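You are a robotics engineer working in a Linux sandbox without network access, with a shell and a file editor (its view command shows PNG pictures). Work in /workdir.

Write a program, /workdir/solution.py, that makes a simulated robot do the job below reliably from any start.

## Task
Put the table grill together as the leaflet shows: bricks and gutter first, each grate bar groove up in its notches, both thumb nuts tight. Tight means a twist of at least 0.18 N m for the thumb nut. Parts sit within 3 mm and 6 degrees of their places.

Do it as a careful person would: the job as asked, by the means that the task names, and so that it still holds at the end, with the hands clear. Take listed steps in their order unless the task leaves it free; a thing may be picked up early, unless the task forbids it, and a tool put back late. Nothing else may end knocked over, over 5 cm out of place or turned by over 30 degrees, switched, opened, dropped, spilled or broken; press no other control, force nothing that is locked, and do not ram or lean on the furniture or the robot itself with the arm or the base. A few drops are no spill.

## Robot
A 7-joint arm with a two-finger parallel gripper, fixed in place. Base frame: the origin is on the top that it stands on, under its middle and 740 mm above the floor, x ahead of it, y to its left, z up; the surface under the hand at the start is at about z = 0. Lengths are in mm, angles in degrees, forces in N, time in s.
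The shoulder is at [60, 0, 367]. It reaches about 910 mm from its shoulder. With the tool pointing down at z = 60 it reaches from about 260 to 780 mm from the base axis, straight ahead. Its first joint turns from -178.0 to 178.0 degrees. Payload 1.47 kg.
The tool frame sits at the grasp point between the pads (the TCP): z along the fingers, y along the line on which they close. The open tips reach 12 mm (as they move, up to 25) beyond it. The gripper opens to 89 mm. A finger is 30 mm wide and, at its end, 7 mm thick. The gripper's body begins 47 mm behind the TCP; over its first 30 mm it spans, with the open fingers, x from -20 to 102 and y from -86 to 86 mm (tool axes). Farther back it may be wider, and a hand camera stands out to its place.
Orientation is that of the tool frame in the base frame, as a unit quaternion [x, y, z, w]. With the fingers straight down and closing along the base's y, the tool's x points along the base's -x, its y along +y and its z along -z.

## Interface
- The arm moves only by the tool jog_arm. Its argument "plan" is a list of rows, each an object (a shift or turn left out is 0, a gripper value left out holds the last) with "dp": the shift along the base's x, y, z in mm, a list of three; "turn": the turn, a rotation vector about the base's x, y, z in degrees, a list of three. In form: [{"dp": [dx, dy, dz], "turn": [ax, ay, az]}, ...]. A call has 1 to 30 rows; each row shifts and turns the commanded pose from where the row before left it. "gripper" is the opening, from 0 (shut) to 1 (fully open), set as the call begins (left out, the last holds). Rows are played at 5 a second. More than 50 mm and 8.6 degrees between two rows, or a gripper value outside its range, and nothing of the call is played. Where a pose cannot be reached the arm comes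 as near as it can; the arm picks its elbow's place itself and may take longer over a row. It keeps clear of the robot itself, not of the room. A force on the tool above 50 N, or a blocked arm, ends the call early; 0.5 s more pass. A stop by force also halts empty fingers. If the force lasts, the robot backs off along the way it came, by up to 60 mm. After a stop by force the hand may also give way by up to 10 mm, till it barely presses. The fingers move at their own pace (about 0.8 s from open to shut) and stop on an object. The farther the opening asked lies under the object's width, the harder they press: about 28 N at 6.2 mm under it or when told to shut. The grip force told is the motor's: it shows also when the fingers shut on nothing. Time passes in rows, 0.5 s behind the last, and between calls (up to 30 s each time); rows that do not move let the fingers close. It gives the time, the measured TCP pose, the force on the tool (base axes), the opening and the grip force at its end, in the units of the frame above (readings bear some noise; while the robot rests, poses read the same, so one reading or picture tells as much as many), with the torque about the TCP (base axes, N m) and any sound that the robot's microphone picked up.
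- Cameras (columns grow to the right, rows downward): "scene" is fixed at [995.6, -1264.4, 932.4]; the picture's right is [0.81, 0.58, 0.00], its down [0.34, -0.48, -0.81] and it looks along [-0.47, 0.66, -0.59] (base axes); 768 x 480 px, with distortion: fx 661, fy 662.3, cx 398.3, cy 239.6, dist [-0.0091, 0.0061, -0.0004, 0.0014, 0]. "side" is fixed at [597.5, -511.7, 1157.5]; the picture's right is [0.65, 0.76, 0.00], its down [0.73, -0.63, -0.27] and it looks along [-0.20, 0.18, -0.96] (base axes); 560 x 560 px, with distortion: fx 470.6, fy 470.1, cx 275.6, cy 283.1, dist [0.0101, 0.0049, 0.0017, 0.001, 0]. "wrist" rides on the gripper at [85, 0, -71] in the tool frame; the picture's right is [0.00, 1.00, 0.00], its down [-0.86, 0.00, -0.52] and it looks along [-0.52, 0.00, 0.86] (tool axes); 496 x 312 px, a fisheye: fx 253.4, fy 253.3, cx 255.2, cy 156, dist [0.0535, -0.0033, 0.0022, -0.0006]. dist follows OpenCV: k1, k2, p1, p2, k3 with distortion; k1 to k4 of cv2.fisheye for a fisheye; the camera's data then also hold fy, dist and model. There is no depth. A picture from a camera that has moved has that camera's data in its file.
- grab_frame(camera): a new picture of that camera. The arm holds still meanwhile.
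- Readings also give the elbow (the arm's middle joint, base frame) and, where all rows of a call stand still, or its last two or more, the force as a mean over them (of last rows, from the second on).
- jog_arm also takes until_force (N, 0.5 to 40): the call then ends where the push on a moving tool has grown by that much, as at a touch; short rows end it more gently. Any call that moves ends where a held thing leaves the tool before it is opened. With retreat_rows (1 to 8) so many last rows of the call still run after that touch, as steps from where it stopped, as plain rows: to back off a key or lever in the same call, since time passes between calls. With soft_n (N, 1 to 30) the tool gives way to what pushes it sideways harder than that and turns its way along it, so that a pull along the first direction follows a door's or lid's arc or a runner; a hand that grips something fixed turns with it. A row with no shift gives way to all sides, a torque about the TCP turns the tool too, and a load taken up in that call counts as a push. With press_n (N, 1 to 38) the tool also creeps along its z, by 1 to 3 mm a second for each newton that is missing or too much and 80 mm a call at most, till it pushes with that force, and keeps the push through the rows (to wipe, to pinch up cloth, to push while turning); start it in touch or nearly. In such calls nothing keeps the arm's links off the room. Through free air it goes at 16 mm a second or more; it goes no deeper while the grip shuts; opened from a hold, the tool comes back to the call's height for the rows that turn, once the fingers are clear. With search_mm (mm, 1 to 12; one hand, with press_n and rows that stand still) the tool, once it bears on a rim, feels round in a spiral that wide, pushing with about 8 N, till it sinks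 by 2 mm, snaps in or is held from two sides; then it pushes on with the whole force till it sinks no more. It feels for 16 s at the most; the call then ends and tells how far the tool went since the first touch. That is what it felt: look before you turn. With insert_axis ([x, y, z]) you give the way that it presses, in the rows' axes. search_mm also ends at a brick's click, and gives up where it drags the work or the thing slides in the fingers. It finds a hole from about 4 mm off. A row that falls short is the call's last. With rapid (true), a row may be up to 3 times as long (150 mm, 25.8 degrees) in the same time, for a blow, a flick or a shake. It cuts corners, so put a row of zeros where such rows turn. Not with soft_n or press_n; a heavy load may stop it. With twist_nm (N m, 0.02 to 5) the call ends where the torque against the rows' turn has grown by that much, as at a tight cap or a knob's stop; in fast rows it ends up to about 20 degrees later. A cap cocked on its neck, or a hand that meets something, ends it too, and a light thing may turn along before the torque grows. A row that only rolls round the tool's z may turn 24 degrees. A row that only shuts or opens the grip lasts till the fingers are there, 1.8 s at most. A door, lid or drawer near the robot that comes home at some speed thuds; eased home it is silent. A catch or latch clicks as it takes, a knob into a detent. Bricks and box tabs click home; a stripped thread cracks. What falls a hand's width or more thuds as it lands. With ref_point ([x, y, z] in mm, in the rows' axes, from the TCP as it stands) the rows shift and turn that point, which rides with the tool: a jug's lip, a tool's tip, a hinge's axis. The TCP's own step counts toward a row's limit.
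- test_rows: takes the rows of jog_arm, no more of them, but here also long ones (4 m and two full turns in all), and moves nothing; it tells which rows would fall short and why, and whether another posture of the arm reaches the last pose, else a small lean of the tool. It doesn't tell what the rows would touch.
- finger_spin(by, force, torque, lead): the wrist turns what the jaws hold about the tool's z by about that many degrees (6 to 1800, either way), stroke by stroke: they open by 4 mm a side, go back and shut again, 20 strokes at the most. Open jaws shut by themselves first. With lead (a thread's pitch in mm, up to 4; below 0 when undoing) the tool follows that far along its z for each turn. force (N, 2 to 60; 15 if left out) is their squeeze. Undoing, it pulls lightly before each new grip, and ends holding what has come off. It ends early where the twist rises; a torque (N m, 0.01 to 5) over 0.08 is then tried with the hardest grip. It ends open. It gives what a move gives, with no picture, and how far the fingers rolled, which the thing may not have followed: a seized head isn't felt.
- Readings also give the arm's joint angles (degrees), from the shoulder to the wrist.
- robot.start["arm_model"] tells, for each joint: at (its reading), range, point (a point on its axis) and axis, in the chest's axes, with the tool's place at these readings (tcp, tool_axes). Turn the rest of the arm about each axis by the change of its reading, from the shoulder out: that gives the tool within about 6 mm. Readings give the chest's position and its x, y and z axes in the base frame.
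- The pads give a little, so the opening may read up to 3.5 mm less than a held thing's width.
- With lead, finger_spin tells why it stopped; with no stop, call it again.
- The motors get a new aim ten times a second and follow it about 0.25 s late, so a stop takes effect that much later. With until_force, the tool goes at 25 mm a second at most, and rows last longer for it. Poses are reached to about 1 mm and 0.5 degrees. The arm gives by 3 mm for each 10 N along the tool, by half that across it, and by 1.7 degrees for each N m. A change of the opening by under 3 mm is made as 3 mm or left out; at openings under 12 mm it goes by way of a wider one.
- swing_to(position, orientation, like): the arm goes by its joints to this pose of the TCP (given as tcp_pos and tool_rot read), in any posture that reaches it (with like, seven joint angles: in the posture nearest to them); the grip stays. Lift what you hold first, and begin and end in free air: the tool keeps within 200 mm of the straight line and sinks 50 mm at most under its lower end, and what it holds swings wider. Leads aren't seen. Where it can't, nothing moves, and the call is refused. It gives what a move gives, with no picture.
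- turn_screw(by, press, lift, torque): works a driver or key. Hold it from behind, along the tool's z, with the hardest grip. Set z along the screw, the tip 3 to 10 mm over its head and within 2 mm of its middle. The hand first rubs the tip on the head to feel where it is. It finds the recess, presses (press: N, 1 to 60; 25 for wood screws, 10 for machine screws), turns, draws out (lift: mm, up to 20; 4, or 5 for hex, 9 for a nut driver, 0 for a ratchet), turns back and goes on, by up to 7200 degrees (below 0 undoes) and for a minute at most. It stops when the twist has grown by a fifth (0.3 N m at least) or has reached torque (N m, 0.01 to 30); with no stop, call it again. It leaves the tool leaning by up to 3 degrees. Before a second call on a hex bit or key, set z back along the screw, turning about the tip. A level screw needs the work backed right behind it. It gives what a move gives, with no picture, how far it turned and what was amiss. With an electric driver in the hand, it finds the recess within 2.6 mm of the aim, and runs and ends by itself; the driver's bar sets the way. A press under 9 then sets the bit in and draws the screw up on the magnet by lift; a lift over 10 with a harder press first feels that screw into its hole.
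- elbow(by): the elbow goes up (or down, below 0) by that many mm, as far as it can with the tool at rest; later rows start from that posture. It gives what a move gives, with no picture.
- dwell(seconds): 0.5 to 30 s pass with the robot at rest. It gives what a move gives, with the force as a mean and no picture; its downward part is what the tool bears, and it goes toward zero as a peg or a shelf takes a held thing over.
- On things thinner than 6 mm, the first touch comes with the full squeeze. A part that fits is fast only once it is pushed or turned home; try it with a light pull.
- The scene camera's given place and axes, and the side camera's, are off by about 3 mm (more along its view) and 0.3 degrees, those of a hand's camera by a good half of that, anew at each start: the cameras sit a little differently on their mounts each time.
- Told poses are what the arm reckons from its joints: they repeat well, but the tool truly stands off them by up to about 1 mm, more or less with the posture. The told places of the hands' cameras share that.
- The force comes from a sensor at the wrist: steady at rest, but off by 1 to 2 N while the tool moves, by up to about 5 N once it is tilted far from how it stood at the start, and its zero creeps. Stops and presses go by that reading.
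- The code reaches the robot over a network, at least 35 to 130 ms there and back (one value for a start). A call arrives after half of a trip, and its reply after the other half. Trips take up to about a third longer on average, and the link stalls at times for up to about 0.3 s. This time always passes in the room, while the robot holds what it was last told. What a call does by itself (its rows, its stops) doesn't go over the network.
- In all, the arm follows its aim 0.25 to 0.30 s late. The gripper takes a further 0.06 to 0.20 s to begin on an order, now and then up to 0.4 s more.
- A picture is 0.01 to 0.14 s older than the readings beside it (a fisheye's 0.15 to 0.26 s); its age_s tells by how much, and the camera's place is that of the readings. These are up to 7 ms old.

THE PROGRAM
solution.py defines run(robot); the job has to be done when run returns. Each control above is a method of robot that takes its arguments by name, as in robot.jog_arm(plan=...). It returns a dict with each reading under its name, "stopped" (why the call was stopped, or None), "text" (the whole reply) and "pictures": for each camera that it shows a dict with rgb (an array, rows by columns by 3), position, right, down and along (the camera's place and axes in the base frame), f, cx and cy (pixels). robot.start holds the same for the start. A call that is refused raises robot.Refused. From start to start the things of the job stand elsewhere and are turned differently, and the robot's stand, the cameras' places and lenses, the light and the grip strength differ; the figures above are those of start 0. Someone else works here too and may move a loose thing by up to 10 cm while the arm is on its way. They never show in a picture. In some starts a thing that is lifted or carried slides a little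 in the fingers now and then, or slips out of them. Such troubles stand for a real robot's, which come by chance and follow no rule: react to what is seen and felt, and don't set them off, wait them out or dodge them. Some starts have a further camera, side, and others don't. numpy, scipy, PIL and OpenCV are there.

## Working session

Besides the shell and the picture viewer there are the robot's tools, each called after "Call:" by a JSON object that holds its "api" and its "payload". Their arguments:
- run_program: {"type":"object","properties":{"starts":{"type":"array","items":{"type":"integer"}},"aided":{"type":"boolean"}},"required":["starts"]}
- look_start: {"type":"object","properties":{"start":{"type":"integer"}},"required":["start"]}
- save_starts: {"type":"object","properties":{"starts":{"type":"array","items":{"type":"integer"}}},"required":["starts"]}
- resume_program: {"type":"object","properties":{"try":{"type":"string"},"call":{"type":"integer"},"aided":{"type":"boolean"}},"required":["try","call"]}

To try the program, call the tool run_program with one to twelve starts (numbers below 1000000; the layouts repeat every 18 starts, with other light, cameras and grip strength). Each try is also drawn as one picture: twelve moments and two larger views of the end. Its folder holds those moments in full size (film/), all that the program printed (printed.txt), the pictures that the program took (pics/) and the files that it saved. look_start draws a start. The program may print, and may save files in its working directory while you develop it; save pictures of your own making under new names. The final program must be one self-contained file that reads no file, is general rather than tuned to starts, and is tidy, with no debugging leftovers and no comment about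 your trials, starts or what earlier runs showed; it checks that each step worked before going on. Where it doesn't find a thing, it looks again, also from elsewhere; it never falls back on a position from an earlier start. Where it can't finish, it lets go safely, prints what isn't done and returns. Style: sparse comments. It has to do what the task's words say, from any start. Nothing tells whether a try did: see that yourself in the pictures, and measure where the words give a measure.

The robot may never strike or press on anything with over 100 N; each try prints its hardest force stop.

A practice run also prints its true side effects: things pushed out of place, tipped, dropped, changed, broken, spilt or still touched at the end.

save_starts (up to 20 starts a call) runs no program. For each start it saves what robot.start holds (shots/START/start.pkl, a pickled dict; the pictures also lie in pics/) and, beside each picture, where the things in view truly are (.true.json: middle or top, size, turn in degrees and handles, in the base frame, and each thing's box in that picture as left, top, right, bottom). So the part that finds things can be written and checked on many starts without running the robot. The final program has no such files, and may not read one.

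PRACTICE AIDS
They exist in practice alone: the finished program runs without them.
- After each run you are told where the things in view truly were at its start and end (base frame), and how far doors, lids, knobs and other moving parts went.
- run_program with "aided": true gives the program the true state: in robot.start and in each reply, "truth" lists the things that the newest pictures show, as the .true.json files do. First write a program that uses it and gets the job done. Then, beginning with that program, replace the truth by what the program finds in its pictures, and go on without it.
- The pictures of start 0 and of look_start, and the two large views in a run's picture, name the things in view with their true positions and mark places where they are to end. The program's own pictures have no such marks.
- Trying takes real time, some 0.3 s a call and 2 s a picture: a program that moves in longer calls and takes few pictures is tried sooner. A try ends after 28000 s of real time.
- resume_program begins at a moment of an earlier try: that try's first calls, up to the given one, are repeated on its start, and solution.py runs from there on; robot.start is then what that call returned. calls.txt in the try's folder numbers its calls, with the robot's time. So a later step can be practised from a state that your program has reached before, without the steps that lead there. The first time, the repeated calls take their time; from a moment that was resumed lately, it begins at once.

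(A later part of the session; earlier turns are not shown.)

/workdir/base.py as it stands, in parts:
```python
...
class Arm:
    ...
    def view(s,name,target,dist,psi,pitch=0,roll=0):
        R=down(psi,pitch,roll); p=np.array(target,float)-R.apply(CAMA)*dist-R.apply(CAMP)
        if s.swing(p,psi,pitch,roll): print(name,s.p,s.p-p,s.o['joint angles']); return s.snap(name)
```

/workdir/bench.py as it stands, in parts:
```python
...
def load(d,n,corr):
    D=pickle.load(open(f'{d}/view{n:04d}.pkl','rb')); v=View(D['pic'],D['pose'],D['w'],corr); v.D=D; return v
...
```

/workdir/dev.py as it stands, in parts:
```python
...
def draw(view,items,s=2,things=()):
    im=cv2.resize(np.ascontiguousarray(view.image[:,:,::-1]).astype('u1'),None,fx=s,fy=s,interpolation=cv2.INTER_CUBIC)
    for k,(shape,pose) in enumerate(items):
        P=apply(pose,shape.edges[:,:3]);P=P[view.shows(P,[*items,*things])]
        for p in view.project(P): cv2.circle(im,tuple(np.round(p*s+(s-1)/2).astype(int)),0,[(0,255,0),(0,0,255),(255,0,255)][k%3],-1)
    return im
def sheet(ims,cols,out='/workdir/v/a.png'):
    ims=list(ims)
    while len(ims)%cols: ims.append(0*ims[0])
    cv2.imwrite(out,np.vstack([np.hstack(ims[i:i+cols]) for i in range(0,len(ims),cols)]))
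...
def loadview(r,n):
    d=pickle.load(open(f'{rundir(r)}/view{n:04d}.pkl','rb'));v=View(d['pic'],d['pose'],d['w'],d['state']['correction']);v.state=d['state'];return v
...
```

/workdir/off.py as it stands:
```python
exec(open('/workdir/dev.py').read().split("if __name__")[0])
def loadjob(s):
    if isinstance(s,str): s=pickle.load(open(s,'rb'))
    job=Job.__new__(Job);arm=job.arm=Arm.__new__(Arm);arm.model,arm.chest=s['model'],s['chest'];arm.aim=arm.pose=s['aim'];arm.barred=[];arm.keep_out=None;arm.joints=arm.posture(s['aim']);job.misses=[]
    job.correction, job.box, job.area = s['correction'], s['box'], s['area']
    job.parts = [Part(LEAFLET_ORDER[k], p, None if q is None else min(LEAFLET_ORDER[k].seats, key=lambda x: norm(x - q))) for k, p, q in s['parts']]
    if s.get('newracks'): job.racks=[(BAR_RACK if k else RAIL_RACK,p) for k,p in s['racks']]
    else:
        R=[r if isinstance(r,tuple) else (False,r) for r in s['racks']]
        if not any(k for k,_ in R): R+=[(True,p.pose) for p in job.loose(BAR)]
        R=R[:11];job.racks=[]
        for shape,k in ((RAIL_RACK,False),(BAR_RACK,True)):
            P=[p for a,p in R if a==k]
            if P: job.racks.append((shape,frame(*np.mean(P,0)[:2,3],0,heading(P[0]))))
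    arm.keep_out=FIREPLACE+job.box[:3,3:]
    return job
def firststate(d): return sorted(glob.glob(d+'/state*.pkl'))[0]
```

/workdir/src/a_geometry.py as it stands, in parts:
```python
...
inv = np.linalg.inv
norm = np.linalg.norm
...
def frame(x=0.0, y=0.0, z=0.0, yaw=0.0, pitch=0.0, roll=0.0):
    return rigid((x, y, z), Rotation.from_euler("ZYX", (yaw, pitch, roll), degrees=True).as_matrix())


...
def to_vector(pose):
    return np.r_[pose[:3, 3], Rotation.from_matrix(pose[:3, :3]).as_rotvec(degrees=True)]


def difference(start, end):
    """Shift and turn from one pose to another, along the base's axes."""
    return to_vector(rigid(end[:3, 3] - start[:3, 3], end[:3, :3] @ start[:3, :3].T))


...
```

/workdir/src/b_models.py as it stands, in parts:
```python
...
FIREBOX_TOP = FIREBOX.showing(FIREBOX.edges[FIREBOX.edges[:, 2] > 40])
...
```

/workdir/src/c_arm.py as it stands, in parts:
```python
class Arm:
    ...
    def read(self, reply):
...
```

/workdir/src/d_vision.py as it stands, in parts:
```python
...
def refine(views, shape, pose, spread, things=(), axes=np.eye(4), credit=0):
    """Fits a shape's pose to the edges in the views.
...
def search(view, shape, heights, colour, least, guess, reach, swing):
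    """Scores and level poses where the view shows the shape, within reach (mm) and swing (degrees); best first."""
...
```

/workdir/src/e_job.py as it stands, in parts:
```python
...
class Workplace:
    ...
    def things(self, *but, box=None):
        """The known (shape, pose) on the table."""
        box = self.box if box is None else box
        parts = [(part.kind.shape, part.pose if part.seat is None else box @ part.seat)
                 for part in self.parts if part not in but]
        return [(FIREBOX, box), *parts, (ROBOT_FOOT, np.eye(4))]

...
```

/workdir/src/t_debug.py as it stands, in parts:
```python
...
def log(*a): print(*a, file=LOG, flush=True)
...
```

```bash
cd /workdir; grep -n "refine box\|search box\|^DONE\|REFIND" runs/056_start121/log.txt | cut -c1-170 | sed -n 1,75p; sed -n 130,314p src/b_models.py | grep -n "FIREBOX" 
```

```text
4:  search box [0.57]
14:  refine box share 0.83 change [-0.08 -0.04 -0.    0.   -0.    0.04] at [ 253.25 -318.81    0.01] 88.62
15:  refine box share 0.83 change [ 0.05  0.13  0.    0.   -0.   -0.01] at [ 253.09 -318.69    0.01] 88.56
16:  refine box share 0.82 change [ 0.14  0.08  0.   -0.   -0.   -0.05] at [ 253.14 -318.6     0.01] 88.53
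17:  refine box share 0.90 change [-0.   -0.09 -0.    0.    0.    0.01] at [ 253.3  -318.74    0.01] 88.58
54:  refine box share 0.78 change [ 0.45 -0.07 -0.   -0.   -0.    0.27] at [334.34  11.12   6.  ] -9.21
56:  refine box share 0.78 change [-0.02 -0.   -0.   -0.   -0.    0.  ] at [334.32  11.12   6.  ] -9.20
61:  refine box share 0.83 change [ 0.01  1.24 -0.   -0.   -0.   -0.55] at [273.26 118.19  -0.  ] -1.98
63:  refine box share 0.83 change [ 0.02  0.   -0.   -0.   -0.   -0.  ] at [273.28 118.19  -0.  ] -1.98
68:  refine box share 0.63 change [ 0.17 -0.66 -0.   -0.   -0.   -0.39] at [ 243.87 -643.09   12.  ] 91.38
70:  refine box share 0.63 change [ 0.02 -0.   -0.   -0.   -0.   -0.  ] at [ 243.87 -643.08   12.  ] 91.38
71:  refine box share 0.92 change [ 1.05 -0.68 -0.    0.   -0.   -0.52] at [ 279.86 -642.22   12.  ] 91.24
73:  refine box share 0.92 change [ 0.01 -0.   -0.    0.   -0.   -0.  ] at [ 279.86 -642.21   12.  ] 91.24
74:  refine box share 0.83 change [-0.17 -0.69 -0.    0.    0.   -0.4 ] at [ 315.91 -641.44   12.  ] 91.36
76:  refine box share 0.83 change [-0. -0. -0.  0.  0. -0.] at [ 315.91 -641.45   12.  ] 91.36
77:  refine box share 0.83 change [ 0.35 -0.64 -0.   -0.    0.   -0.55] at [ 351.85 -640.92   12.  ] 91.21
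79:  refine box share 0.83 change [ 0.01  0.   -0.   -0.    0.   -0.  ] at [ 351.85 -640.91   12.  ] 91.21
80:  refine box share 0.58 change [-1.03 -0.62 -0.    0.   -0.   -0.45] at [ 387.86 -640.3    12.  ] 91.31
82:  refine box share 0.58 change [-0.01 -0.   -0.    0.   -0.   -0.  ] at [ 387.87 -640.31   12.  ] 91.31
83:  refine box share 0.84 change [-1.72 -0.57 -0.   -0.   -0.   -0.51] at [ 423.84 -638.99   12.  ] 91.26
85:  refine box share 0.73 change [ 0.59  0.   -0.   -0.   -0.    0.01] at [ 423.85 -639.4    12.  ] 91.27
86:  refine box share 0.64 change [ 1.96 -0.6  -0.   -0.   -0.   -0.53] at [ 459.75 -637.32   12.  ] 91.24
88:  refine box share 0.60 change [ 1.83 -0.   -0.   -0.   -0.    0.  ] at [ 459.76 -637.48   12.  ] 91.24
89:  refine box share 0.80 change [ 2.32 -0.07 -0.    0.   -0.   -0.76] at [ 495.22 -636.97   12.  ] 91.01
91:  refine box share 0.84 change [ 0.03 -0.   -0.    0.   -0.   -0.  ] at [ 495.22 -636.94   12.  ] 91.00
92:  refine box share 0.47 change [ 1.96  0.55  0.    0.   -0.   -0.77] at [ 258.15 -643.55   12.  ] 105.11
94:  refine box share 0.48 change [ 2.5  -0.21 -0.    0.   -0.   -0.27] at [ 259.27 -646.88   12.  ] 104.84
95:  refine box share 0.25 change [-2.19 -0.38 -0.   -0.    0.   -0.31] at [ 103.86 -587.42   12.  ] 96.75
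97:  refine box share 0.42 change [ 1.62 -0.15 -0.   -0.    0.   -0.17] at [ 102.88 -577.84   12.  ] 96.58
98:  refine box share 0.47 change [-0.22  0.74  0.    0.   -0.   -0.36] at [ 296.55 -641.68   12.  ] 103.76
100:  refine box share 0.50 change [-0.32  0.5   0.   -0.    0.   -0.15] at [ 296.13 -642.11   12.  ] 103.61
101:  refine box share 0.57 change [-3.17 -0.47 -0.    0.    0.   -0.76] at [ 477.09 -638.49   12.  ] 78.65
103:  refine box share 0.61 change [ 0.07 -0.25 -0.    0.    0.    0.14] at [ 477.35 -638.47   12.  ] 78.78
127:  refine box share 0.91 change [ 0.59 -0.1   0.   -0.    0.   -0.01] at [ 253.33 -318.15    0.01] 88.57
141:DONE firebrick call 50 real 100
164:  refine box share 0.70 change [-0.08 -0.22  0.    0.   -0.    0.  ] at [ 253.43 -318.82    0.01] 88.58
181:DONE firebrick call 75 real 142
204:  refine box share 0.74 change [-0.19  0.04  0.   -0.   -0.   -0.02] at [ 253.17 -318.93    0.01] 88.56
218:DONE firebrick call 98 real 178
225:  refine box share 0.82 change [ 0.32  0.04 -0.   -0.   -0.   -0.04] at [273.6  118.22  -0.  ] -2.03
227:  refine box share 0.82 change [ 0. -0. -0. -0. -0.  0.] at [273.61 118.22  -0.  ] -2.02
259:  refine box share 0.89 change [-0.23  0.85 -0.   -0.   -0.   -0.17] at [273.12 116.56  -0.  ] -2.26
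261:  refine box share 0.89 change [-0.95 -0.   -0.   -0.   -0.    0.  ] at [273.18 116.56  -0.  ] -2.26
276:  refine box share 0.88 change [ 0.07  0.02 -0.   -0.   -0.   -0.  ] at [ 253.2  -318.67    0.01] 88.57
290:DONE fat gutter call 141 real 262
334:  refine box share 0.80 change [ 0.01 -0.01 -0.   -0.    0.    0.01] at [ 253.22 -318.73    0.01] 88.58
360:DONE notched rail call 177 real 319
429:  refine box share 0.80 change [-0.16 -0.   -0.    0.   -0.   -0.02] at [ 253.22 -318.9     0.01] 88.56
493:DONE notched rail call 250 real 437
500:  refine box share 0.79 change [ 0.5   0.88 -0.   -0.   -0.    0.18] at [ 496.11 -637.42   12.  ] -88.81
502:  refine box share 0.79 change [-0.01  0.   -0.   -0.   -0.    0.  ] at [ 496.11 -637.41   12.  ] -88.81
503:  refine box share 0.27 change [ 3.53 -0.78 -0.   -0.   -0.   -1.56] at [ 510.62 -658.5    12.  ] -88.55
505:  refine box share 0.16 change [ 0.75  0.03 -0.   -0.   -0.   -0.04] at [ 510.09 -636.26   12.  ] -88.60
520:  refine box share 0.90 change [-0.47 -0.13  0.   -0.   -0.   -0.04] at [ 253.34 -319.21    0.01] 88.54
541:DONE grate bar call 278 real 482
548:  refine box share 0.84 change [-1.47  0.19  0.    0.   -0.    0.08] at [ 459.91 -638.     12.  ] -88.69
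550:  refine box share 0.84 change [-0.02  0.    0.    0.   -0.   -0.  ] at [ 459.91 -637.98   12.  ] -88.69
551:  refine box share 0.42 change [-0.96  0.42  0.   -0.    0.    0.97] at [ 440.28 -638.58   12.  ] -95.79
553:  refine box share 0.43 change [-0.79 -0.02  0.   -0.    0.    0.11] at [ 440.25 -638.79   12.  ] -95.68
568:  refine box share 0.92 change [-0.33 -0.13  0.   -0.   -0.   -0.02] at [ 253.33 -319.07    0.01] 88.56
604:DONE grate bar call 317 real 541
611:  refine box share 0.72 change [-0.42  0.38 -0.   -0.   -0.   -0.19] at [ 424.22 -638.98   12.  ] -88.92
613:  refine box share 0.72 change [-0.  0. -0. -0. -0.  0.] at [ 424.22 -638.97   12.  ] -88.92
628:  refine box share 0.84 change [-0.3  -0.32 -0.   -0.    0.   -0.04] at [ 253.53 -319.04    0.01] 88.54
645:DONE grate bar call 342 real 578
652:  refine box share 0.79 change [-0.5   0.39 -0.   -0.    0.   -0.04] at [ 388.24 -639.8    12.  ] -88.73
654:  refine box share 0.79 change [-0.01  0.   -0.   -0.    0.    0.  ] at [ 388.24 -639.8    12.  ] -88.73
669:  refine box share 0.83 change [-0.29  0.02 -0.   -0.   -0.   -0.05] at [ 253.19 -319.02    0.01] 88.53
683:DONE grate bar call 365 real 610
690:  refine box share 0.73 change [-2.25 -0.02  0.   -0.    0.    0.01] at [ 351.78 -642.66   12.  ] -88.79
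692:  refine box share 0.87 change [ 0.03 -0.02 -0.    0.   -0.    0.02] at [ 351.72 -640.69   12.  ] -88.76
707:  refine box share 0.85 change [-0.04 -0.37 -0.   -0.   -0.    0.04] at [ 253.58 -318.78    0.01] 88.62
721:DONE grate bar call 388 real 649
728:  refine box share 0.82 change [ 0.02  0.08 -0.   -0.   -0.   -0.06] at [ 315.99 -641.46   12.  ] -88.69
730:  refine box share 0.82 change [-0.  0. -0. -0. -0.  0.] at [ 315.99 -641.46   12.  ] -88.69
150:FIREBOX = firebox()
151:FIREBOX_TOP = FIREBOX.showing(FIREBOX.edges[FIREBOX.edges[:, 2] > 40])
```

```bash
cd /workdir; for r in 045 046 048 050 055 056; do for d in runs/${r}_start*; do n=$(grep -c REFIND $d/log.txt); [ $n -gt 0 ] && echo "== $d $n" && grep -B14 REFIND $d/log.txt | grep "refine box\|search box\|REFIND" | cut -c1-130 | head -8; done; done 2>/dev/null | head -230
```

```text
== runs/045_start60 2
  refine box share 0.46 change [-0.11  0.04 -0.   -0.    0.    0.17] at [ 241.61 -315.44   -0.  ] 88.59
  search box [0.17]
  search box [0.32]
  refine box share 0.77 change [ 0.14  0.16 -0.    0.    0.   -0.04] at [ 241.5  -315.18   -0.  ] 88.38
  refine box share 0.40 change [ 0.98  0.49  0.   -0.    0.    0.8 ] at [ 241.21 -328.33   -0.  ] 88.42
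  refine box share 0.18 change [ 2.21 -0.13  0.    0.    0.    1.17] at [ 149.79 -315.12   -0.  ] 91.14
  REFIND
  refine box share 0.41 change [ 0.2   0.08  0.   -0.   -0.    0.02] at [ 241.58 -315.13   -0.  ] 88.44
== runs/045_start67 1
  refine box share 0.53 change [-0.92 -0.15  0.    0.   -0.   -0.01] at [ 252.84 -319.07   -0.03] 88.80
  search box [0.53]
  search box [0.53]
  refine box share 0.73 change [ 0.11 -0.34  0.    0.   -0.    0.06] at [ 253.05 -318.05   -0.03] 88.87
  refine box share 0.73 change [ 0.07 -0.36  0.    0.   -0.    0.05] at [ 253.07 -318.08   -0.03] 88.86
  refine box share 0.73 change [ 0.07 -0.36  0.    0.   -0.    0.05] at [ 253.07 -318.08   -0.03] 88.86
  REFIND
== runs/046_start71 1
  refine box share 0.30 change [ 0.08  0.05  0.   -0.   -0.   -0.12] at [ 255.3  -309.69    0.01] 94.91
  search box [0.53]
  search box [0.54]
  refine box share 0.86 change [ 0.07 -0.15  0.    0.   -0.   -0.04] at [ 255.51 -309.68    0.01] 94.99
  refine box share 0.54 change [-0.2   1.01  0.    0.    0.   -0.25] at [ 250.38 -310.07    0.01] 95.58
  refine box share 0.53 change [-0.21  1.01  0.    0.   -0.   -0.24] at [ 250.38 -310.07    0.01] 95.57
  REFIND
== runs/046_start78 1
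  refine box share 0.55 change [ 0.17 -0.23  0.    0.   -0.   -0.01] at [ 241.8  -314.61   -0.01] 88.22
  search box [0.51]
  search box [0.51]
  refine box share 0.55 change [-0.15  2.01  0.   -0.    0.   -0.26] at [ 239.55 -314.86   -0.01] 87.96
  refine box share 0.54 change [-0.15  2.03  0.   -0.   -0.   -0.25] at [ 239.53 -314.87   -0.01] 87.97
  refine box share 0.54 change [-0.15  2.03  0.   -0.   -0.   -0.25] at [ 239.53 -314.87   -0.01] 87.97
  REFIND
== runs/048_start82 1
  refine box share 0.51 change [-0.33 -0.51 -0.   -0.    0.   -0.08] at [ 310.14 -291.28    0.04] 88.99
  search box [0.32]
  search box [0.32]
  refine box share 0.50 change [-0.1  -0.15 -0.   -0.   -0.   -0.  ] at [ 309.79 -291.04    0.04] 89.06
  refine box share 0.25 change [ 0.92 -0.88  0.   -0.   -0.   -0.07] at [ 310.53 -276.04    0.04] 89.00
  refine box share 0.25 change [ 0.92 -0.88  0.   -0.   -0.   -0.07] at [ 310.53 -276.04    0.04] 89.00
  REFIND
== runs/048_start84 3
  refine box share 0.54 change [-0.19 -0.27  0.   -0.    0.    0.06] at [ 247.09 -365.36   -0.03] 100.82
  search box [0.42]
  search box [0.42]
  refine box share 0.75 change [ 0.19 -0.17  0.   -0.   -0.    0.03] at [ 246.92 -365.01   -0.03] 100.79
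  refine box share 0.26 change [-3.38  0.06  0.   -0.   -0.   -0.05] at [ 251.36 -388.55   -0.03] 100.71
  refine box share 0.26 change [-3.38  0.06  0.   -0.   -0.   -0.05] at [ 251.36 -388.55   -0.03] 100.71
  REFIND
  refine box share 0.50 change [-0.21  0.07  0.    0.    0.   -0.18] at [ 246.76 -365.45   -0.03] 100.59
== runs/048_start85 1
  refine box share 0.54 change [ 0.27  0.33 -0.   -0.    0.    0.02] at [ 254.63 -319.26    0.  ] 88.58
  search box [0.48]
  search box [0.48]
  refine box share 0.77 change [-0.36 -0.14 -0.    0.   -0.    0.04] at [ 255.08 -319.91    0.  ] 88.61
  refine box share 0.50 change [-0.28 -2.2  -0.   -0.   -0.    0.07] at [ 255.15 -319.88    0.  ] 88.63
  refine box share 0.50 change [-0.26 -2.22 -0.   -0.   -0.    0.84] at [ 255.16 -319.89    0.  ] 88.62
  REFIND
== runs/048_start86 1
  refine box share 0.51 change [-1.29  0.16  0.    0.   -0.    0.07] at [ 255.88 -289.41    0.  ] 88.68
  search box [0.46]
  search box [0.46]
  refine box share 0.52 change [ 0.11 -1.22 -0.    0.   -0.    0.19] at [ 257.29 -288.04    0.  ] 88.79
  refine box share 0.40 change [ 0.06 -0.58  0.   -0.   -0.    0.5 ] at [ 254.65 -288.08    0.  ] 88.30
  refine box share 0.39 change [ 0.06 -0.6  -0.   -0.   -0.    0.47] at [ 254.67 -288.08    0.  ] 88.30
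  REFIND
== runs/048_start87 1
  refine box share 0.53 change [ 0.26  0.25  0.   -0.    0.   -0.04] at [ 233.14 -344.87   -0.05] 88.49
  search box [0.52]
  search box [0.52]
  refine box share 0.67 change [ 0.35 -0.88 -0.    0.   -0.   -0.06] at [ 234.27 -344.81   -0.05] 88.48
  refine box share 0.49 change [ 0.41 -2.99 -0.    0.   -0.    0.07] at [ 234.37 -344.8    -0.05] 88.60
  refine box share 0.49 change [ 0.41 -2.99 -0.    0.   -0.    0.07] at [ 234.37 -344.8    -0.05] 88.60
  REFIND
== runs/048_start88 1
  refine box share 0.37 change [-0.35  0.11  0.    0.   -0.    0.04] at [ 237.36 -306.53   -0.01] 85.64
  search box [0.54]
  search box [0.54]
  refine box share 0.76 change [ 0.13 -0.26 -0.    0.   -0.    0.07] at [ 237.76 -306.08   -0.01] 85.67
  refine box share 0.76 change [ 0.12 -0.32 -0.    0.   -0.    0.06] at [ 237.82 -306.09   -0.01] 85.67
  refine box share 0.76 change [ 0.12 -0.32 -0.    0.   -0.    0.06] at [ 237.82 -306.09   -0.01] 85.67
  REFIND
== runs/050_start90 3
  refine box share 0.52 change [ 0.26 -0.22 -0.    0.   -0.   -0.01] at [ 252.82 -296.32   -0.02] 84.81
  search box [0.71]
  search box [0.71]
  refine box share 0.83 change [ 0.56 -0.16 -0.   -0.   -0.    0.05] at [ 252.78 -296.01   -0.02] 84.87
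  refine box share 0.83 change [ 0.56 -0.18 -0.   -0.   -0.    0.05] at [ 252.8  -296.02   -0.02] 84.87
  refine box share 0.83 change [ 0.56 -0.18 -0.   -0.   -0.    0.05] at [ 252.8  -296.02   -0.02] 84.87
  REFIND
  refine box share 0.54 change [ 0.17 -0.11  0.   -0.   -0.    0.06] at [ 252.7  -296.4    -0.02] 84.88
== runs/050_start92 1
  refine box share 0.48 change [-0.31  0.23  0.   -0.   -0.    0.05] at [ 234.77 -308.47    0.03] 84.23
  search box [0.57]
  search box [0.57]
  refine box share 0.74 change [-0.54  0.1  -0.    0.   -0.    0.03] at [ 234.87 -308.72    0.03] 84.20
  refine box share 0.87 change [-0.34 -1.53  0.    0.   -0.   -0.02] at [ 234.52 -308.69    0.03] 84.16
  refine box share 0.87 change [-0.34 -1.53  0.    0.   -0.   -0.02] at [ 234.52 -308.69    0.03] 84.16
  REFIND
== runs/050_start93 1
  refine box share 0.53 change [-0.89  0.23 -0.   -0.    0.    0.05] at [ 222.47 -357.78   -0.02] 85.73
  search box [0.17]
  search box [0.31]
  refine box share 0.73 change [-0.42 -0.19 -0.    0.    0.    0.03] at [ 222.92 -357.35   -0.02] 85.71
  refine box share 0.67 change [-0.45 -0.19 -0.    0.    0.    0.01] at [ 222.92 -357.37   -0.02] 85.69
  refine box share 0.33 change [ 0.71  0.44 -0.    0.    0.    0.46] at [ 310.36 -410.18   -0.02] 86.92
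  REFIND
== runs/050_start96 1
  refine box share 0.32 change [ 0.12 -0.19  0.    0.   -0.    0.  ] at [ 242.05 -314.38    0.01] 88.37
  search box [0.45]
  search box [0.45]
  refine box share 0.54 change [ 0.26 -0.9  -0.    0.    0.    0.12] at [ 242.77 -314.26    0.01] 88.49
  refine box share 0.52 change [-1.56  0.79  0.   -0.    0.   -0.47] at [ 235.05 -314.04    0.01] 88.70
  refine box share 0.54 change [ 0.43  0.8   0.   -0.   -0.   -0.48] at [ 235.07 -314.05    0.01] 88.67
  REFIND
== runs/050_start98 2
  refine box share 0.54 change [-0.76  0.18 -0.    0.    0.    0.04] at [ 236.64 -317.54   -0.  ] 86.99
  search box [0.18]
  search box [0.28]
  refine box share 0.69 change [ 0.24  0.01 -0.   -0.    0.   -0.02] at [ 236.87 -316.55   -0.  ] 86.93
  refine box share 0.78 change [ 2.5   0.07 -0.   -0.    0.   -0.01] at [ 236.92 -316.29   -0.  ] 86.94
  refine box share 0.44 change [ 0.06 -0.26  0.   -0.   -0.   -0.97] at [ 327.12 -368.74   -0.  ] 86.76
  REFIND
  refine box share 0.27 change [-0.41 -0.08  0.   -0.   -0.   -0.04] at [ 236.92 -317.21   -0.  ] 86.91
== runs/050_start99 1
  refine box share 0.55 change [-0.09  0.17 -0.   -0.    0.    0.03] at [ 246.23 -287.06    0.04] 89.55
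  search box [0.18]
  search box [0.32]
  refine box share 0.85 change [ 0.58  0.18 -0.   -0.    0.    0.06] at [ 246.23 -286.38    0.04] 89.58
  refine box share 0.46 change [ 0.52  0.25  0.    0.   -0.    0.84] at [ 246.16 -300.44    0.04] 89.56
  refine box share 0.40 change [-2.27 -1.51  0.    0.   -0.   -1.47] at [ 337.95 -335.2     0.04] 89.61
  REFIND
== runs/055_start102 2
  search box [0.52]
  search box [0.52]
  refine box share 0.42 change [-0.33 -0.73 -0.    0.   -0.    0.12] at [ 247.33 -365.03   -0.02] 100.58
  refine box share 0.41 change [ 0.54 -1.78 -0.    0.   -0.    0.04] at [ 242.21 -365.98   -0.02] 100.51
  refine box share 0.41 change [ 0.54 -1.78 -0.    0.   -0.    0.04] at [ 242.21 -365.98   -0.02] 100.51
  search box [0.39]
  search box [0.38]
  refine box share 0.84 change [-0.63  0.68 -0.   -0.   -0.    0.02] at [ 246.   -365.58   -0.02] 100.49
== runs/055_start103 1
  refine box share 0.52 change [-0.2   0.08  0.    0.   -0.    0.01] at [ 255.2  -319.99   -0.01] 88.78
  search box [0.49]
  search box [0.49]
  refine box share 0.77 change [-0.94  1.11 -0.    0.    0.    0.02] at [ 254.15 -320.71   -0.01] 88.79
  refine box share 0.44 change [-0.71 -2.58 -0.    0.    0.   -0.36] at [ 247.85 -320.53   -0.01] 89.21
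  refine box share 0.32 change [-1.48 -1.04  0.   -0.    0.   -0.08] at [ 246.28 -345.3    -0.01] 88.69
  REFIND
== runs/055_start105 2
  refine box share 0.52 change [ 0.22  0.15 -0.    0.    0.    0.06] at [ 234.59 -344.78   -0.  ] 88.67
  search box [0.5]
  search box [0.5]
  refine box share 0.63 change [ 0.01 -0.27 -0.    0.    0.    0.06] at [ 235.   -345.01   -0.  ] 88.68
  refine box share 0.49 change [ 0.18  0.45 -0.   -0.    0.    0.  ] at [ 226.28 -344.82   -0.  ] 88.62
  refine box share 0.49 change [ 0.18  0.45 -0.   -0.    0.    0.  ] at [ 226.28 -344.82   -0.  ] 88.62
  REFIND
  refine box share 0.53 change [-0.13 -0.23  0.    0.   -0.   -0.05] at [ 234.95 -345.15   -0.  ] 88.57
== runs/055_start106 1
  refine box share 0.45 change [-0.59  0.34  0.   -0.   -0.    0.  ] at [ 238.08 -306.55   -0.03] 85.22
  search box [0.49]
  search box [0.49]
  refine box share 0.72 change [-0.06 -0.36 -0.    0.    0.    0.07] at [ 238.82 -306.09   -0.03] 85.29
  refine box share 0.54 change [ 0.1  -2.26 -0.    0.    0.    0.1 ] at [ 238.73 -306.08   -0.03] 85.31
  refine box share 0.54 change [ 0.1  -2.26 -0.    0.    0.    0.1 ] at [ 238.73 -306.08   -0.03] 85.31
  REFIND
== runs/055_start109 2
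  refine box share 0.54 change [-0.57  0.09  0.    0.   -0.    0.04] at [ 266.86 -322.83    0.01] 92.24
  search box [0.51]
  search box [0.51]
  refine box share 0.65 change [ 0.7   1.98  0.   -0.   -0.   -0.2 ] at [ 264.92 -321.63    0.01] 92.00
  refine box share 0.68 change [ 0.68  1.91  0.   -0.   -0.   -0.2 ] at [ 264.99 -321.64    0.01] 92.00
  refine box share 0.68 change [ 0.68  1.91  0.   -0.   -0.   -0.2 ] at [ 264.99 -321.64    0.01] 92.00
  REFIND
  refine box share 0.72 change [-1.18 -1.85 -0.    0.   -0.   -0.08] at [ 266.88 -322.76    0.01] 91.92
== runs/055_start110 2
  refine box share 0.49 change [ 0.61  0.01  0.    0.   -0.   -0.04] at [ 235.9  -308.2     0.01] 84.58
  search box [0.53]
  search box [0.53]
  refine box share 0.79 change [ 0.33  0.12 -0.    0.    0.    0.02] at [ 235.77 -308.47    0.01] 84.65
  refine box share 0.80 change [ 0.33  0.11 -0.    0.    0.    0.03] at [ 235.77 -308.47    0.01] 84.65
  refine box share 0.80 change [ 0.33  0.11 -0.    0.    0.    0.03] at [ 235.77 -308.47    0.01] 84.65
  REFIND
  refine box share 0.45 change [-0.06  0.16  0.   -0.   -0.   -0.04] at [ 235.69 -308.86    0.01] 84.58
== runs/055_start113 1
  refine box share 0.41 change [-0.67  0.4  -0.   -0.    0.    0.05] at [ 289.31 -312.35   -0.03] 84.90
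  search box [0.19]
  search box [0.32]
  refine box share 0.75 change [-0.31  0.06 -0.    0.    0.    0.07] at [ 289.68 -312.03   -0.03] 84.92
  refine box share 0.74 change [-0.32  0.07 -0.    0.    0.    0.07] at [ 289.67 -312.03   -0.03] 84.92
  refine box share 0.40 change [ 0.11 -0.07 -0.    0.   -0.   -1.32] at [ 375.85 -365.62   -0.03] 85.10
  REFIND
== runs/056_start116 2
  refine box share 0.54 change [-0.21  0.5   0.    0.    0.    0.  ] at [ 236.16 -316.94    0.01] 86.96
  search box [0.41]
  search box [0.41]
  refine box share 0.69 change [-0.17  0.26 -0.   -0.    0.   -0.03] at [ 236.4  -316.91    0.01] 86.93
  refine box share 0.70 change [-0.16  0.27 -0.   -0.    0.   -0.03] at [ 236.39 -316.9     0.01] 86.93
  refine box share 0.70 change [-0.16  0.27 -0.   -0.    0.   -0.03] at [ 236.39 -316.9     0.01] 86.93
  REFIND
  refine box share 0.31 change [-0.31 -0.01  0.   -0.   -0.   -0.1 ] at [ 236.66 -317.06    0.01] 86.86
== runs/056_start119 2
  refine box share 0.45 change [ 0.09 -0.32 -0.    0.    0.   -0.04] at [ 227.41 -363.21    0.01] 86.74
  search box [0.45]
  search box [0.45]
  refine box share 0.58 change [-0.21 -2.02 -0.   -0.    0.   -0.31] at [ 229.09 -363.61    0.01] 86.48
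  refine box share 0.58 change [ 0.08 -2.06 -0.   -0.    0.    0.39] at [ 225.15 -363.35    0.01] 86.38
  refine box share 0.58 change [ 0.08 -2.08 -0.   -0.    0.    0.38] at [ 225.17 -363.35    0.01] 86.38
  REFIND
  search box [0.18]
== runs/056_start120 1
  refine box share 0.50 change [-0.33 -1.32  0.    0.   -0.   -0.07] at [ 247.35 -365.46    0.02] 100.86
  search box [0.49]
  search box [0.49]
  refine box share 0.52 change [-0.07 -0.71 -0.    0.    0.    0.1 ] at [ 246.7  -365.32    0.02] 101.03
  refine box share 0.45 change [-0.42 -0.08  0.   -0.   -0.   -0.42] at [ 244.15 -365.79    0.02] 100.51
  refine box share 0.45 change [-0.42 -0.08  0.   -0.   -0.   -0.42] at [ 244.15 -365.79    0.02] 100.51
  REFIND
== runs/056_start121 2
  refine box share 0.52 change [-0.51  0.06  0.   -0.   -0.   -0.01] at [ 253.14 -319.24    0.01] 88.56
  search box [0.47]
  search box [0.47]
  refine box share 0.51 change [-0.25 -0.53 -0.    0.    0.    0.06] at [ 253.74 -319.      0.01] 88.63
  refine box share 0.62 change [-0.1   0.34 -0.   -0.    0.   -0.04] at [ 246.87 -318.83    0.01] 88.53
  refine box share 0.62 change [-0.1   0.34 -0.   -0.    0.   -0.04] at [ 246.87 -318.83    0.01] 88.53
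  REFIND
  search box [0.34]
== runs/056_start125 3
  refine box share 0.55 change [-0.22 -0.25  0.   -0.   -0.   -0.05] at [ 254.36 -308.96   -0.08] 94.92
  search box [0.44]
```

```bash
cd /workdir; cat dev.py | head -50; cat > boxmv.py <<'E'
exec(open('/workdir/off.py').read())
for d in sorted(glob.glob('runs/0[2-5]*_start*')):
    S=sorted(glob.glob(d+'/state*.pkl'))
    if len(S)<2: continue
    B=[pickle.load(open(s,'rb'))['box'] for s in S]
    D=[norm(difference(B[0],b)) for b in B]
    if max(D)>1.5: print(d,np.round(D).astype(int))
E
python boxmv.py
```

```text
import pickle,glob,json,time,sys
SCORES=[]
for f in sorted(glob.glob('/workdir/src/[a-g]_*.py')): exec(compile(open(f).read().replace('        best[(np.abs(apply','        SCORES.append(best.max()); best[(np.abs(apply'),f,'exec'))
np.set_printoptions(precision=2,suppress=True,linewidth=200)
def survey(s,corr=np.eye(4)):
    return {d['name']:View(d['pic'],d['pose'],d['w'],corr) for d in pickle.load(open(glob.glob(f'/workdir/runs/00[89]_start{s}/survey.pkl')[0],'rb'))}
def truth(s):
    T={}
    for c in('scene','side'):
        try: t=json.load(open(f'/workdir/shots/{s}/pics/000_{c}.true.json'))['things']
        except FileNotFoundError: continue
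        for x in t: T[(x['name'],tuple(x['centre']))]=x['yaw']
    return T
def xyy(p): return np.r_[p[:3,3],heading(p)]
def draw(view,items,s=2,things=()):
    im=cv2.resize(np.ascontiguousarray(view.image[:,:,::-1]).astype('u1'),None,fx=s,fy=s,interpolation=cv2.INTER_CUBIC)
    for k,(shape,pose) in enumerate(items):
        P=apply(pose,shape.edges[:,:3]);P=P[view.shows(P,[*items,*things])]
        for p in view.project(P): cv2.circle(im,tuple(np.round(p*s+(s-1)/2).astype(int)),0,[(0,255,0),(0,0,255),(255,0,255)][k%3],-1)
    return im
def sheet(ims,cols,out='/workdir/v/a.png'):
    ims=list(ims)
    while len(ims)%cols: ims.append(0*ims[0])
    cv2.imwrite(out,np.vstack([np.hstack(ims[i:i+cols]) for i in range(0,len(ims),cols)]))
def rundir(r): return r if r.startswith('/') else (glob.glob(f'/workdir/runs/{r}') or glob.glob(f'/workdir/runs/{r}*'))[0]
def loadview(r,n):
    d=pickle.load(open(f'{rundir(r)}/view{n:04d}.pkl','rb'));v=View(d['pic'],d['pose'],d['w'],d['state']['correction']);v.state=d['state'];return v
def fits(r,n):
    f=open(f'{rundir(r)}/fits.pkl','rb');o=[]
    try:
        while 1:
            x=pickle.load(f)
            if x[0]==n:o.append(x[1:])
    except EOFError: return o
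SH={k.name:k.shape for k in LEAFLET_ORDER};SH['box']=FIREBOX
def show(r,ns,cols=2,s=2,marks=True):
    ims=[]
    for n in ns:
        v=loadview(r,n);im=draw(v,[(SH[k],q) for k,p,q in fits(r,n)] if marks else [],s);cv2.putText(im,f'{r} {n}',(4,16),0,0.5,(0,255,255),1);ims.append(im)
    sheet(ims,cols)
def rectify(v,F,ax,val,xr,yr,res=0.2,g=0.6,grid=5):
    i,j={'z':(0,1),'u':(1,2),'v':(0,2)}[ax];k=3-i-j
    X,Y=np.meshgrid(np.arange(*xr,res),np.arange(yr[1],yr[0],-res));P=np.zeros(X.shape+(3,));P[...,i]=X;P[...,j]=Y;P[...,k]=val
    im=v.sample(v.image,v.project(apply(F,P)),cv2.INTER_CUBIC);im=np.ascontiguousarray((255*(np.clip(im,0,255)/255)**g).astype('u1')[:,:,::-1])
    for x in range(-300,300,grid):
        for y in range(-300,300,grid):
            p=(int(round((x-xr[0])/res)),int(round((yr[1]-y)/res)));cv2.circle(im,p,0,(0,0,255),-1)
            if y==0 and x%(2*grid)==0: cv2.putText(im,str(x),(p[0]-10,im.shape[0]-3),0,0.4,(0,255,255),1)
            if x==0: cv2.putText(im,str(y),(0,p[1]+4),0,0.4,(0,255,255),1)
    return im
runs/025_start35 [0 0 0 0 0 0 0 0 0 0 0 0 0 0 0 0 0 3 3 0]
runs/034_start46 [0 0 0 4 4 4 4 4 4 4 4 4 4 4 4 4 4 4 4 4 4 4 4 4 4 4 4]
runs/034_start47 [0 0 0 0 0 0 8 8 8 8]
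runs/046_start78 [0 0 0 0 0 0 0 0 0 0 0 0 0 0 0 0 0 0 0 2 2 2 2]
runs/055_start109 [0 0 0 0 0 0 0 0 0 0 0 0 0 0 0 0 0 2 2 2 2]
runs/056_start119 [0 0 0 0 0 0 0 0 0 0 0 0 0 0 0 0 0 2 2 0]
runs/056_start121 [0 0 0 0 0 0 0 0 0 0 0 0 0 0 0 0 0 0 6 6]
```

```bash
cd /workdir; cp -r src src_old056; cat > rf.py <<'E'
exec(open('/workdir/off.py').read())
import re
def shows_with(view,extra):
    f=view.shows
    view.shows=lambda pts,things: f(pts,[*things,extra])
for d in sorted(glob.glob('runs/0[45][05689]_start*')):
    L=open(d+'/log.txt').read().split('\n')
    box0=pickle.load(open(firststate(d),'rb'))['box']
    looks=[]
    for i,l in enumerate(L):
        if m:=re.match(r'  LOOK (\d+)',l): looks.append((i,int(m[1])))
        if l.startswith('  INHAND'): ins=looks[-1][1]; name=l.split(' 0 ')[0][9:]
        if l.startswith('  REFIND'):
            ns=[n for _,n in looks if n>=ins]
            V=[loadview(d[5:],n) for n in ns]
            job=loadjob(V[1].state)
            part=max([p for p in job.parts if p.seat is None and p.kind.name==name],key=lambda p:p.pose[2,3])
            held=inv(V[0].tool)@part.pose
            for v in V: shows_with(v,(part.kind.shape,v.tool@held))
            def ff(views,g,s=4): return refine(views,FIREBOX_TOP,g,(s,s,0,0,0,s/2),job.things(part,box=g)[1:])
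            out=[]
            G=[box0]+[g for r,s in((20,8),(110,25)) for _,g in search(V[1],FIREBOX_TOP,(100,76),dark,0,box0,r,s)[:1]]+[box0@frame(0,6.3),box0@frame(0,-3),box0@frame(3,0)]
            for g in G:
                p,s=ff(V[:2],g); e=to_vector(inv(box0)@p); out.append(f'{s:.2f}({e[0]:.1f},{e[1]:.1f},{e[5]:.1f})')
            print(d[5:],name[:6],len(V),*out,flush=True)
E
python rf.py
```

```text
045_start60 wind s 2 0.74(-0.0,0.1,0.0) 0.46(-16.4,0.1,0.0) 0.15(-2.9,93.2,1.9) 0.35(-0.2,4.1,0.0) 0.39(-0.2,-3.9,-0.0) 0.71(0.0,0.1,0.1)
045_start60 handle 2 0.65(0.0,-0.5,0.2) 0.53(-0.0,6.1,0.2) 0.64(0.0,-0.5,0.2) 0.42(-0.0,6.1,0.2) 0.48(-0.0,-0.5,0.2) 0.48(3.8,-0.5,0.2)
045_start67 handle 2 0.70(-0.2,-0.4,0.0) 0.67(-0.2,-0.4,0.0) 0.67(-0.2,-0.4,0.0) 0.50(-0.2,6.1,-0.0) 0.64(-0.1,-0.4,0.0) 0.58(2.7,-0.4,0.0)
046_start71 handle 2 0.80(0.1,-0.2,-0.0) 0.40(0.1,4.6,0.3) 0.51(0.1,4.0,-0.1) 0.51(0.1,6.8,-0.0) 0.65(0.1,-0.5,0.0) 0.55(3.7,-0.1,-0.1)
046_start78 handle 2 0.64(0.0,2.1,0.0) 0.62(0.1,2.2,0.0) 0.62(0.1,2.2,0.0) 0.42(-0.0,6.7,0.3) 0.73(0.0,0.6,-0.1) 0.52(3.6,2.6,-0.2)
048_start82 thumb  2 0.47(-0.3,-0.4,-0.1) 0.31(15.0,-0.7,-0.0) 0.31(15.0,-0.7,-0.0) 0.29(-0.2,3.2,-0.2) 0.47(-0.3,0.4,0.0) 0.38(3.8,-0.5,-0.1)
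048_start84 firebr 2 0.66(-0.1,-0.2,0.1) 0.21(-23.4,-0.3,0.0) 0.21(-23.4,-0.3,0.0) 0.43(-0.0,3.6,0.1) 0.66(-0.1,-0.2,0.1) 0.66(-0.0,-0.2,0.1)
048_start84 fat gu 2 0.67(-0.4,-0.0,-0.1) 0.67(-0.3,-0.0,-0.1) 0.67(-0.3,-0.0,-0.1) 0.29(-0.4,3.6,-0.2) 0.66(-0.4,-0.0,-0.1) 0.67(-0.3,-0.0,-0.1)
048_start84 handle 2 0.41(-0.6,-0.5,0.0) 0.29(14.3,8.3,0.2) 0.29(14.3,8.3,0.2) 0.36(-0.6,5.0,-0.1) 0.60(-0.5,-0.3,0.0) 0.37(3.3,-0.5,0.0)
048_start85 handle 2 0.72(-0.0,-0.1,0.0) 0.50(-0.0,-0.2,0.1) 0.63(0.1,1.8,-0.4) 0.62(-0.1,6.8,0.3) 0.75(-0.0,0.0,-0.0) 0.74(0.0,-0.2,0.1)
048_start86 handle 2 0.50(0.0,-1.2,0.2) 0.42(-0.1,1.6,-0.3) 0.42(-0.1,1.6,-0.3) 0.54(0.1,7.1,0.2) 0.58(0.0,-0.9,0.1) 0.51(0.1,-1.2,0.2)
048_start87 handle 2 0.60(0.3,-0.4,-0.2) 0.37(0.3,0.1,-0.0) 0.37(0.3,0.1,-0.0) 0.37(0.3,5.0,-0.1) 0.83(0.3,0.2,0.0) 0.58(0.3,-0.5,-0.2)
048_start88 handle 2 0.69(-0.1,-0.3,0.0) 0.69(-0.1,-0.4,0.0) 0.69(-0.1,-0.4,0.0) 0.51(-0.1,4.2,-0.0) 0.58(-0.1,0.3,-0.0) 0.49(3.6,-0.3,0.1)
050_start90 notche 2 0.75(0.4,-0.2,0.0) 0.75(0.4,-0.2,0.0) 0.75(0.4,-0.2,0.0) 0.26(0.4,3.7,0.0) 0.79(0.4,-0.2,0.0) 0.75(0.4,-0.2,0.0)
050_start90 grate  2 0.66(0.2,-0.2,0.1) 0.66(0.2,-0.3,0.1) 0.66(0.2,-0.3,0.1) 0.31(0.2,5.3,-0.0) 0.67(0.2,-0.3,0.0) 0.65(0.2,-0.2,0.1)
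050_start90 wind s 2 0.63(0.4,-0.1,0.0) 0.29(-15.9,-1.7,0.8) 0.24(-45.9,-90.5,1.1) 0.25(1.0,6.0,-1.5) 0.46(0.3,-2.1,0.9) 0.63(0.5,-0.1,0.0)
050_start92 handle 2 0.71(-0.4,0.1,0.1) 0.83(-0.4,0.4,0.0) 0.83(-0.4,0.4,0.0) 0.44(-0.4,4.8,0.1) 0.41(-0.4,0.7,0.0) 0.48(3.3,0.1,0.0)
050_start93 wind s 2 0.75(-1.1,-0.1,0.1) 0.74(-1.1,-0.1,0.0) 0.24(-46.8,-91.5,1.0) 0.42(-1.1,3.8,-0.1) 0.50(-1.1,-3.8,0.0) 0.71(-1.1,-0.1,0.1)
050_start96 handle 2 0.54(0.2,-0.9,0.1) 0.53(0.1,6.8,0.3) 0.56(0.1,6.8,0.2) 0.53(0.1,6.9,0.2) 0.77(0.2,-0.8,0.1) 0.54(0.2,-0.9,0.1)
050_start98 wind s 2 0.72(-0.7,0.0,-0.0) 0.71(-0.9,-0.0,-0.0) 0.25(-46.4,-92.4,0.7) 0.39(-0.9,4.0,-0.2) 0.51(-0.9,-4.2,-0.0) 0.73(-0.7,0.0,-0.0)
050_start98 handle 2 0.53(-0.4,0.4,-0.0) 0.44(-0.3,1.1,-0.2) 0.44(-0.3,1.1,-0.2) 0.45(-0.5,6.8,0.0) 0.58(-0.4,-0.3,0.1) 0.40(3.4,2.1,-0.4)
050_start99 wind s 2 0.79(0.2,0.2,0.1) 0.55(-17.1,0.1,0.0) 0.19(-45.4,-91.3,1.7) 0.47(-0.3,4.0,-0.2) 0.56(0.0,-3.7,0.1) 0.80(0.2,0.2,0.1)
055_start102 handle 3 0.45(-0.2,-0.8,-0.0) 0.38(-0.2,4.8,-0.1) 0.38(-0.2,4.8,-0.1) 0.37(-0.2,4.7,-0.1) 0.65(-0.2,-0.6,0.0) 0.42(3.5,-0.9,-0.1)
055_start102 thumb  3 0.45(-0.1,-0.7,0.0) 0.39(12.5,8.4,0.0) 0.39(12.5,8.4,0.0) 0.47(-0.1,4.5,-0.0) 0.66(-0.0,-0.7,0.1) 0.41(3.7,-0.8,0.1)
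055_start103 handle 2 0.74(-0.7,1.1,0.0) 0.44(-0.5,7.5,0.6) 0.28(-22.7,9.3,-0.6) 0.39(-0.7,7.2,0.3) 0.33(-0.7,-4.6,-0.0) 0.54(3.1,1.2,0.0)
055_start105 handle 2 0.64(0.1,0.0,0.0) 0.39(0.1,8.5,-0.0) 0.39(0.1,8.5,-0.0) 0.48(0.1,5.1,-0.1) 0.79(0.1,0.0,0.0) 0.67(0.1,-0.0,0.0)
055_start105 handle 2 0.63(-0.2,-0.9,0.1) 0.39(-0.2,4.8,0.0) 0.39(-0.2,4.8,0.0) 0.54(-0.2,7.9,0.2) 0.68(-0.2,-1.0,0.1) 0.44(3.6,-1.0,0.1)
055_start106 handle 2 0.68(-0.4,-0.3,0.1) 0.53(-0.4,-0.3,0.1) 0.53(-0.4,-0.3,0.1) 0.41(-0.4,5.3,0.1) 0.65(-0.4,0.7,-0.1) 0.41(3.6,-0.4,0.1)
055_start109 handle 2 0.60(0.6,1.9,-0.3) 0.61(0.6,1.8,-0.3) 0.61(0.6,1.8,-0.3) 0.57(0.7,6.1,0.1) 0.59(0.6,-0.4,0.2) 0.61(0.6,1.9,-0.2)
055_start109 thumb  2 0.70(0.1,-0.2,-0.2) 0.37(13.0,-0.4,-0.0) 0.37(13.0,-0.4,-0.0) 0.43(0.2,3.8,-0.2) 0.72(0.1,-0.1,-0.2) 0.47(1.3,-0.2,0.1)
055_start110 grate  2 0.66(0.4,0.1,0.0) 0.67(0.4,0.1,0.0) 0.67(0.4,0.1,0.0) 0.28(0.5,5.6,0.5) 0.39(0.4,-4.0,0.0) 0.66(0.4,0.1,0.0)
055_start110 handle 2 0.76(0.0,-0.3,0.1) 0.60(0.1,2.9,-0.2) 0.62(0.1,2.9,-0.1) 0.44(0.0,6.4,-0.1) 0.55(0.0,-0.3,0.0) 0.78(0.1,-0.4,0.0)
055_start113 wind s 2 0.69(-0.8,0.1,0.1) 0.70(-0.8,0.1,0.1) 0.26(-45.8,-90.6,0.6) 0.41(-0.8,4.5,-0.3) 0.46(-0.8,-3.6,0.1) 0.68(-0.7,0.1,0.1)
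056_start116 grate  2 0.71(-0.2,0.3,-0.0) 0.71(-0.2,0.3,-0.0) 0.71(-0.2,0.3,-0.0) 0.26(-0.2,3.9,-0.0) 0.42(-0.1,-2.2,-0.9) 0.69(-0.2,0.3,-0.0)
056_start116 handle 2 0.67(-0.2,0.3,0.1) 0.44(-0.1,6.9,-0.3) 0.44(-0.1,6.9,-0.3) 0.42(-0.2,6.8,-0.3) 0.51(-0.3,0.0,0.1) 0.41(3.7,0.3,0.1)
056_start119 handle 2 0.37(0.0,-0.6,0.1) 0.50(-0.1,2.0,-0.5) 0.49(-0.1,2.1,-0.5) 0.47(0.0,6.6,0.0) 0.52(0.0,-1.7,0.1) 0.39(3.9,-1.5,0.2)
056_start119 thumb  3 0.63(0.2,0.6,-0.1) 0.23(19.4,4.9,0.8) 0.50(-78.7,0.8,0.1) 0.40(0.2,5.0,0.1) 0.24(0.2,-3.7,-0.1) 0.50(3.7,0.5,-0.1)
056_start120 handle 2 0.46(-0.2,-1.0,-0.0) 0.28(-0.2,3.1,-0.1) 0.28(-0.2,3.1,-0.1) 0.48(-0.1,7.1,0.2) 0.64(-0.2,-1.0,-0.1) 0.45(3.3,-1.0,-0.1)
056_start121 handle 2 0.50(-0.4,-0.5,0.0) 0.57(-0.4,6.1,-0.2) 0.57(-0.4,6.1,-0.2) 0.58(-0.4,6.2,-0.2) 0.88(-0.4,-0.4,0.0) 0.51(3.2,-0.5,0.1)
056_start121 handle 4 0.64(-0.1,-0.1,0.1) 0.59(-0.2,0.5,-0.1) 0.59(-0.2,0.5,-0.1) 0.52(-0.1,5.5,0.1) 0.55(-0.2,-2.3,0.1) 0.52(3.4,-0.1,0.1)
056_start125 firebr 2 0.71(-0.1,-0.1,0.1) 0.32(-22.2,-0.2,0.1) 0.32(-22.2,-0.2,0.1) 0.48(-0.1,3.9,0.1) 0.70(-0.2,-0.1,0.1) 0.72(-0.1,-0.1,0.1)
056_start125 fat gu 2 0.73(-0.0,0.0,-0.0) 0.73(-0.0,-0.0,-0.0) 0.73(-0.0,-0.0,-0.0) 0.37(-0.0,3.8,-0.1) 0.73(-0.0,-0.0,-0.0) 0.73(-0.0,0.0,-0.0)
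056_start125 handle 2 0.55(-0.7,1.4,-0.2) 0.55(-0.7,1.4,-0.2) 0.55(-0.7,1.4,-0.2) 0.35(-0.7,6.5,0.3) 0.48(-0.8,-0.9,-0.1) 0.38(2.9,0.6,-0.7)
```

```bash
cd /workdir; rm -f v/a.png; cat > rf2.py <<'E'
exec(open('/workdir/off.py').read())
import re
ims=[]
for d in ('runs/056_start121','runs/056_start119'):
    L=open(d+'/log.txt').read().split('\n')
    box0=pickle.load(open(firststate(d),'rb'))['box']
    looks=[]
    for i,l in enumerate(L):
        if m:=re.match(r'  LOOK (\d+)',l): looks.append((i,int(m[1])))
        if l.startswith('  INHAND'): ins=looks[-1][1]; name=l.split(' 0 ')[0][9:]
        if l.startswith('  REFIND'):
            ns=[n for _,n in looks if n>=ins]
            V=[loadview(d[5:],n) for n in ns]
            job=loadjob(V[1].state)
            part=max([p for p in job.parts if p.seat is None and p.kind.name==name],key=lambda p:p.pose[2,3])
            held=inv(V[0].tool)@part.pose
            for v in V[:2]:
                ims.append(draw(v,[(FIREBOX_TOP,box0)],2,job.things(part,box=box0)[1:]+[(part.kind.shape,v.tool@held)]))
            break
sheet(ims,2)
E
python rf2.py; sed -n 130,314p src/b_models.py | grep -n "^SHIELD\|^HANDLE" -A6
```

```text
175:SHIELD = Kind("wind shield", shield(), (85,), silvery, 1.85, 6, [frame(0, 87.5, 65)], 35, 6,
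176-              [Grip(8, 14, (x, 0, 70), cost=abs(x) / 4) for x in (0, -30, 30)],
177-              rescues=[Grip(8, 20, (x, 0, 70), cost=abs(x) / 4, lie=np.eye(4)) for x in (0, -30, 30)])
178:HANDLE = Kind("handle", handle(), (24,), reddish, 1.9, 0, [frame(x, 0, 76, 90) for x in (-163.5, 163.5)], 40, 6,
179-              [Grip(24, spare, (0, 0, 9), cost=(14 - spare) / 4) for spare in (14, 7)], tugs(24, (0, -25, -45, 25, 45)),
180-              play=(1, 0.3, 1, 0.1, 0.2, 0.3), hollows=range(-35, 36, 35), reversible=True)
181-NUT = Round("thumb nut", nut(), (16,), yellowish, 2.1, 0, [frame(x, 0, 100) for x in (-163.5, 163.5)], 16, 9,
182-            [Grip(25.5, spare, (0, 0, 4), cost=(13 - spare) / 4) for spare in (13, 8)], tugs(25.5, (-8, 0, 8)),
183-            tuple(range(0, 360, 30)), play=(0, 0.3, 0.5, 0.1, 0.2, 0.3),
184-            marks=np.vstack([circle(0, 4, 13, 32), circle(0, 0, 8, 24), circle(0, 0, 3.5, 12)]))
```

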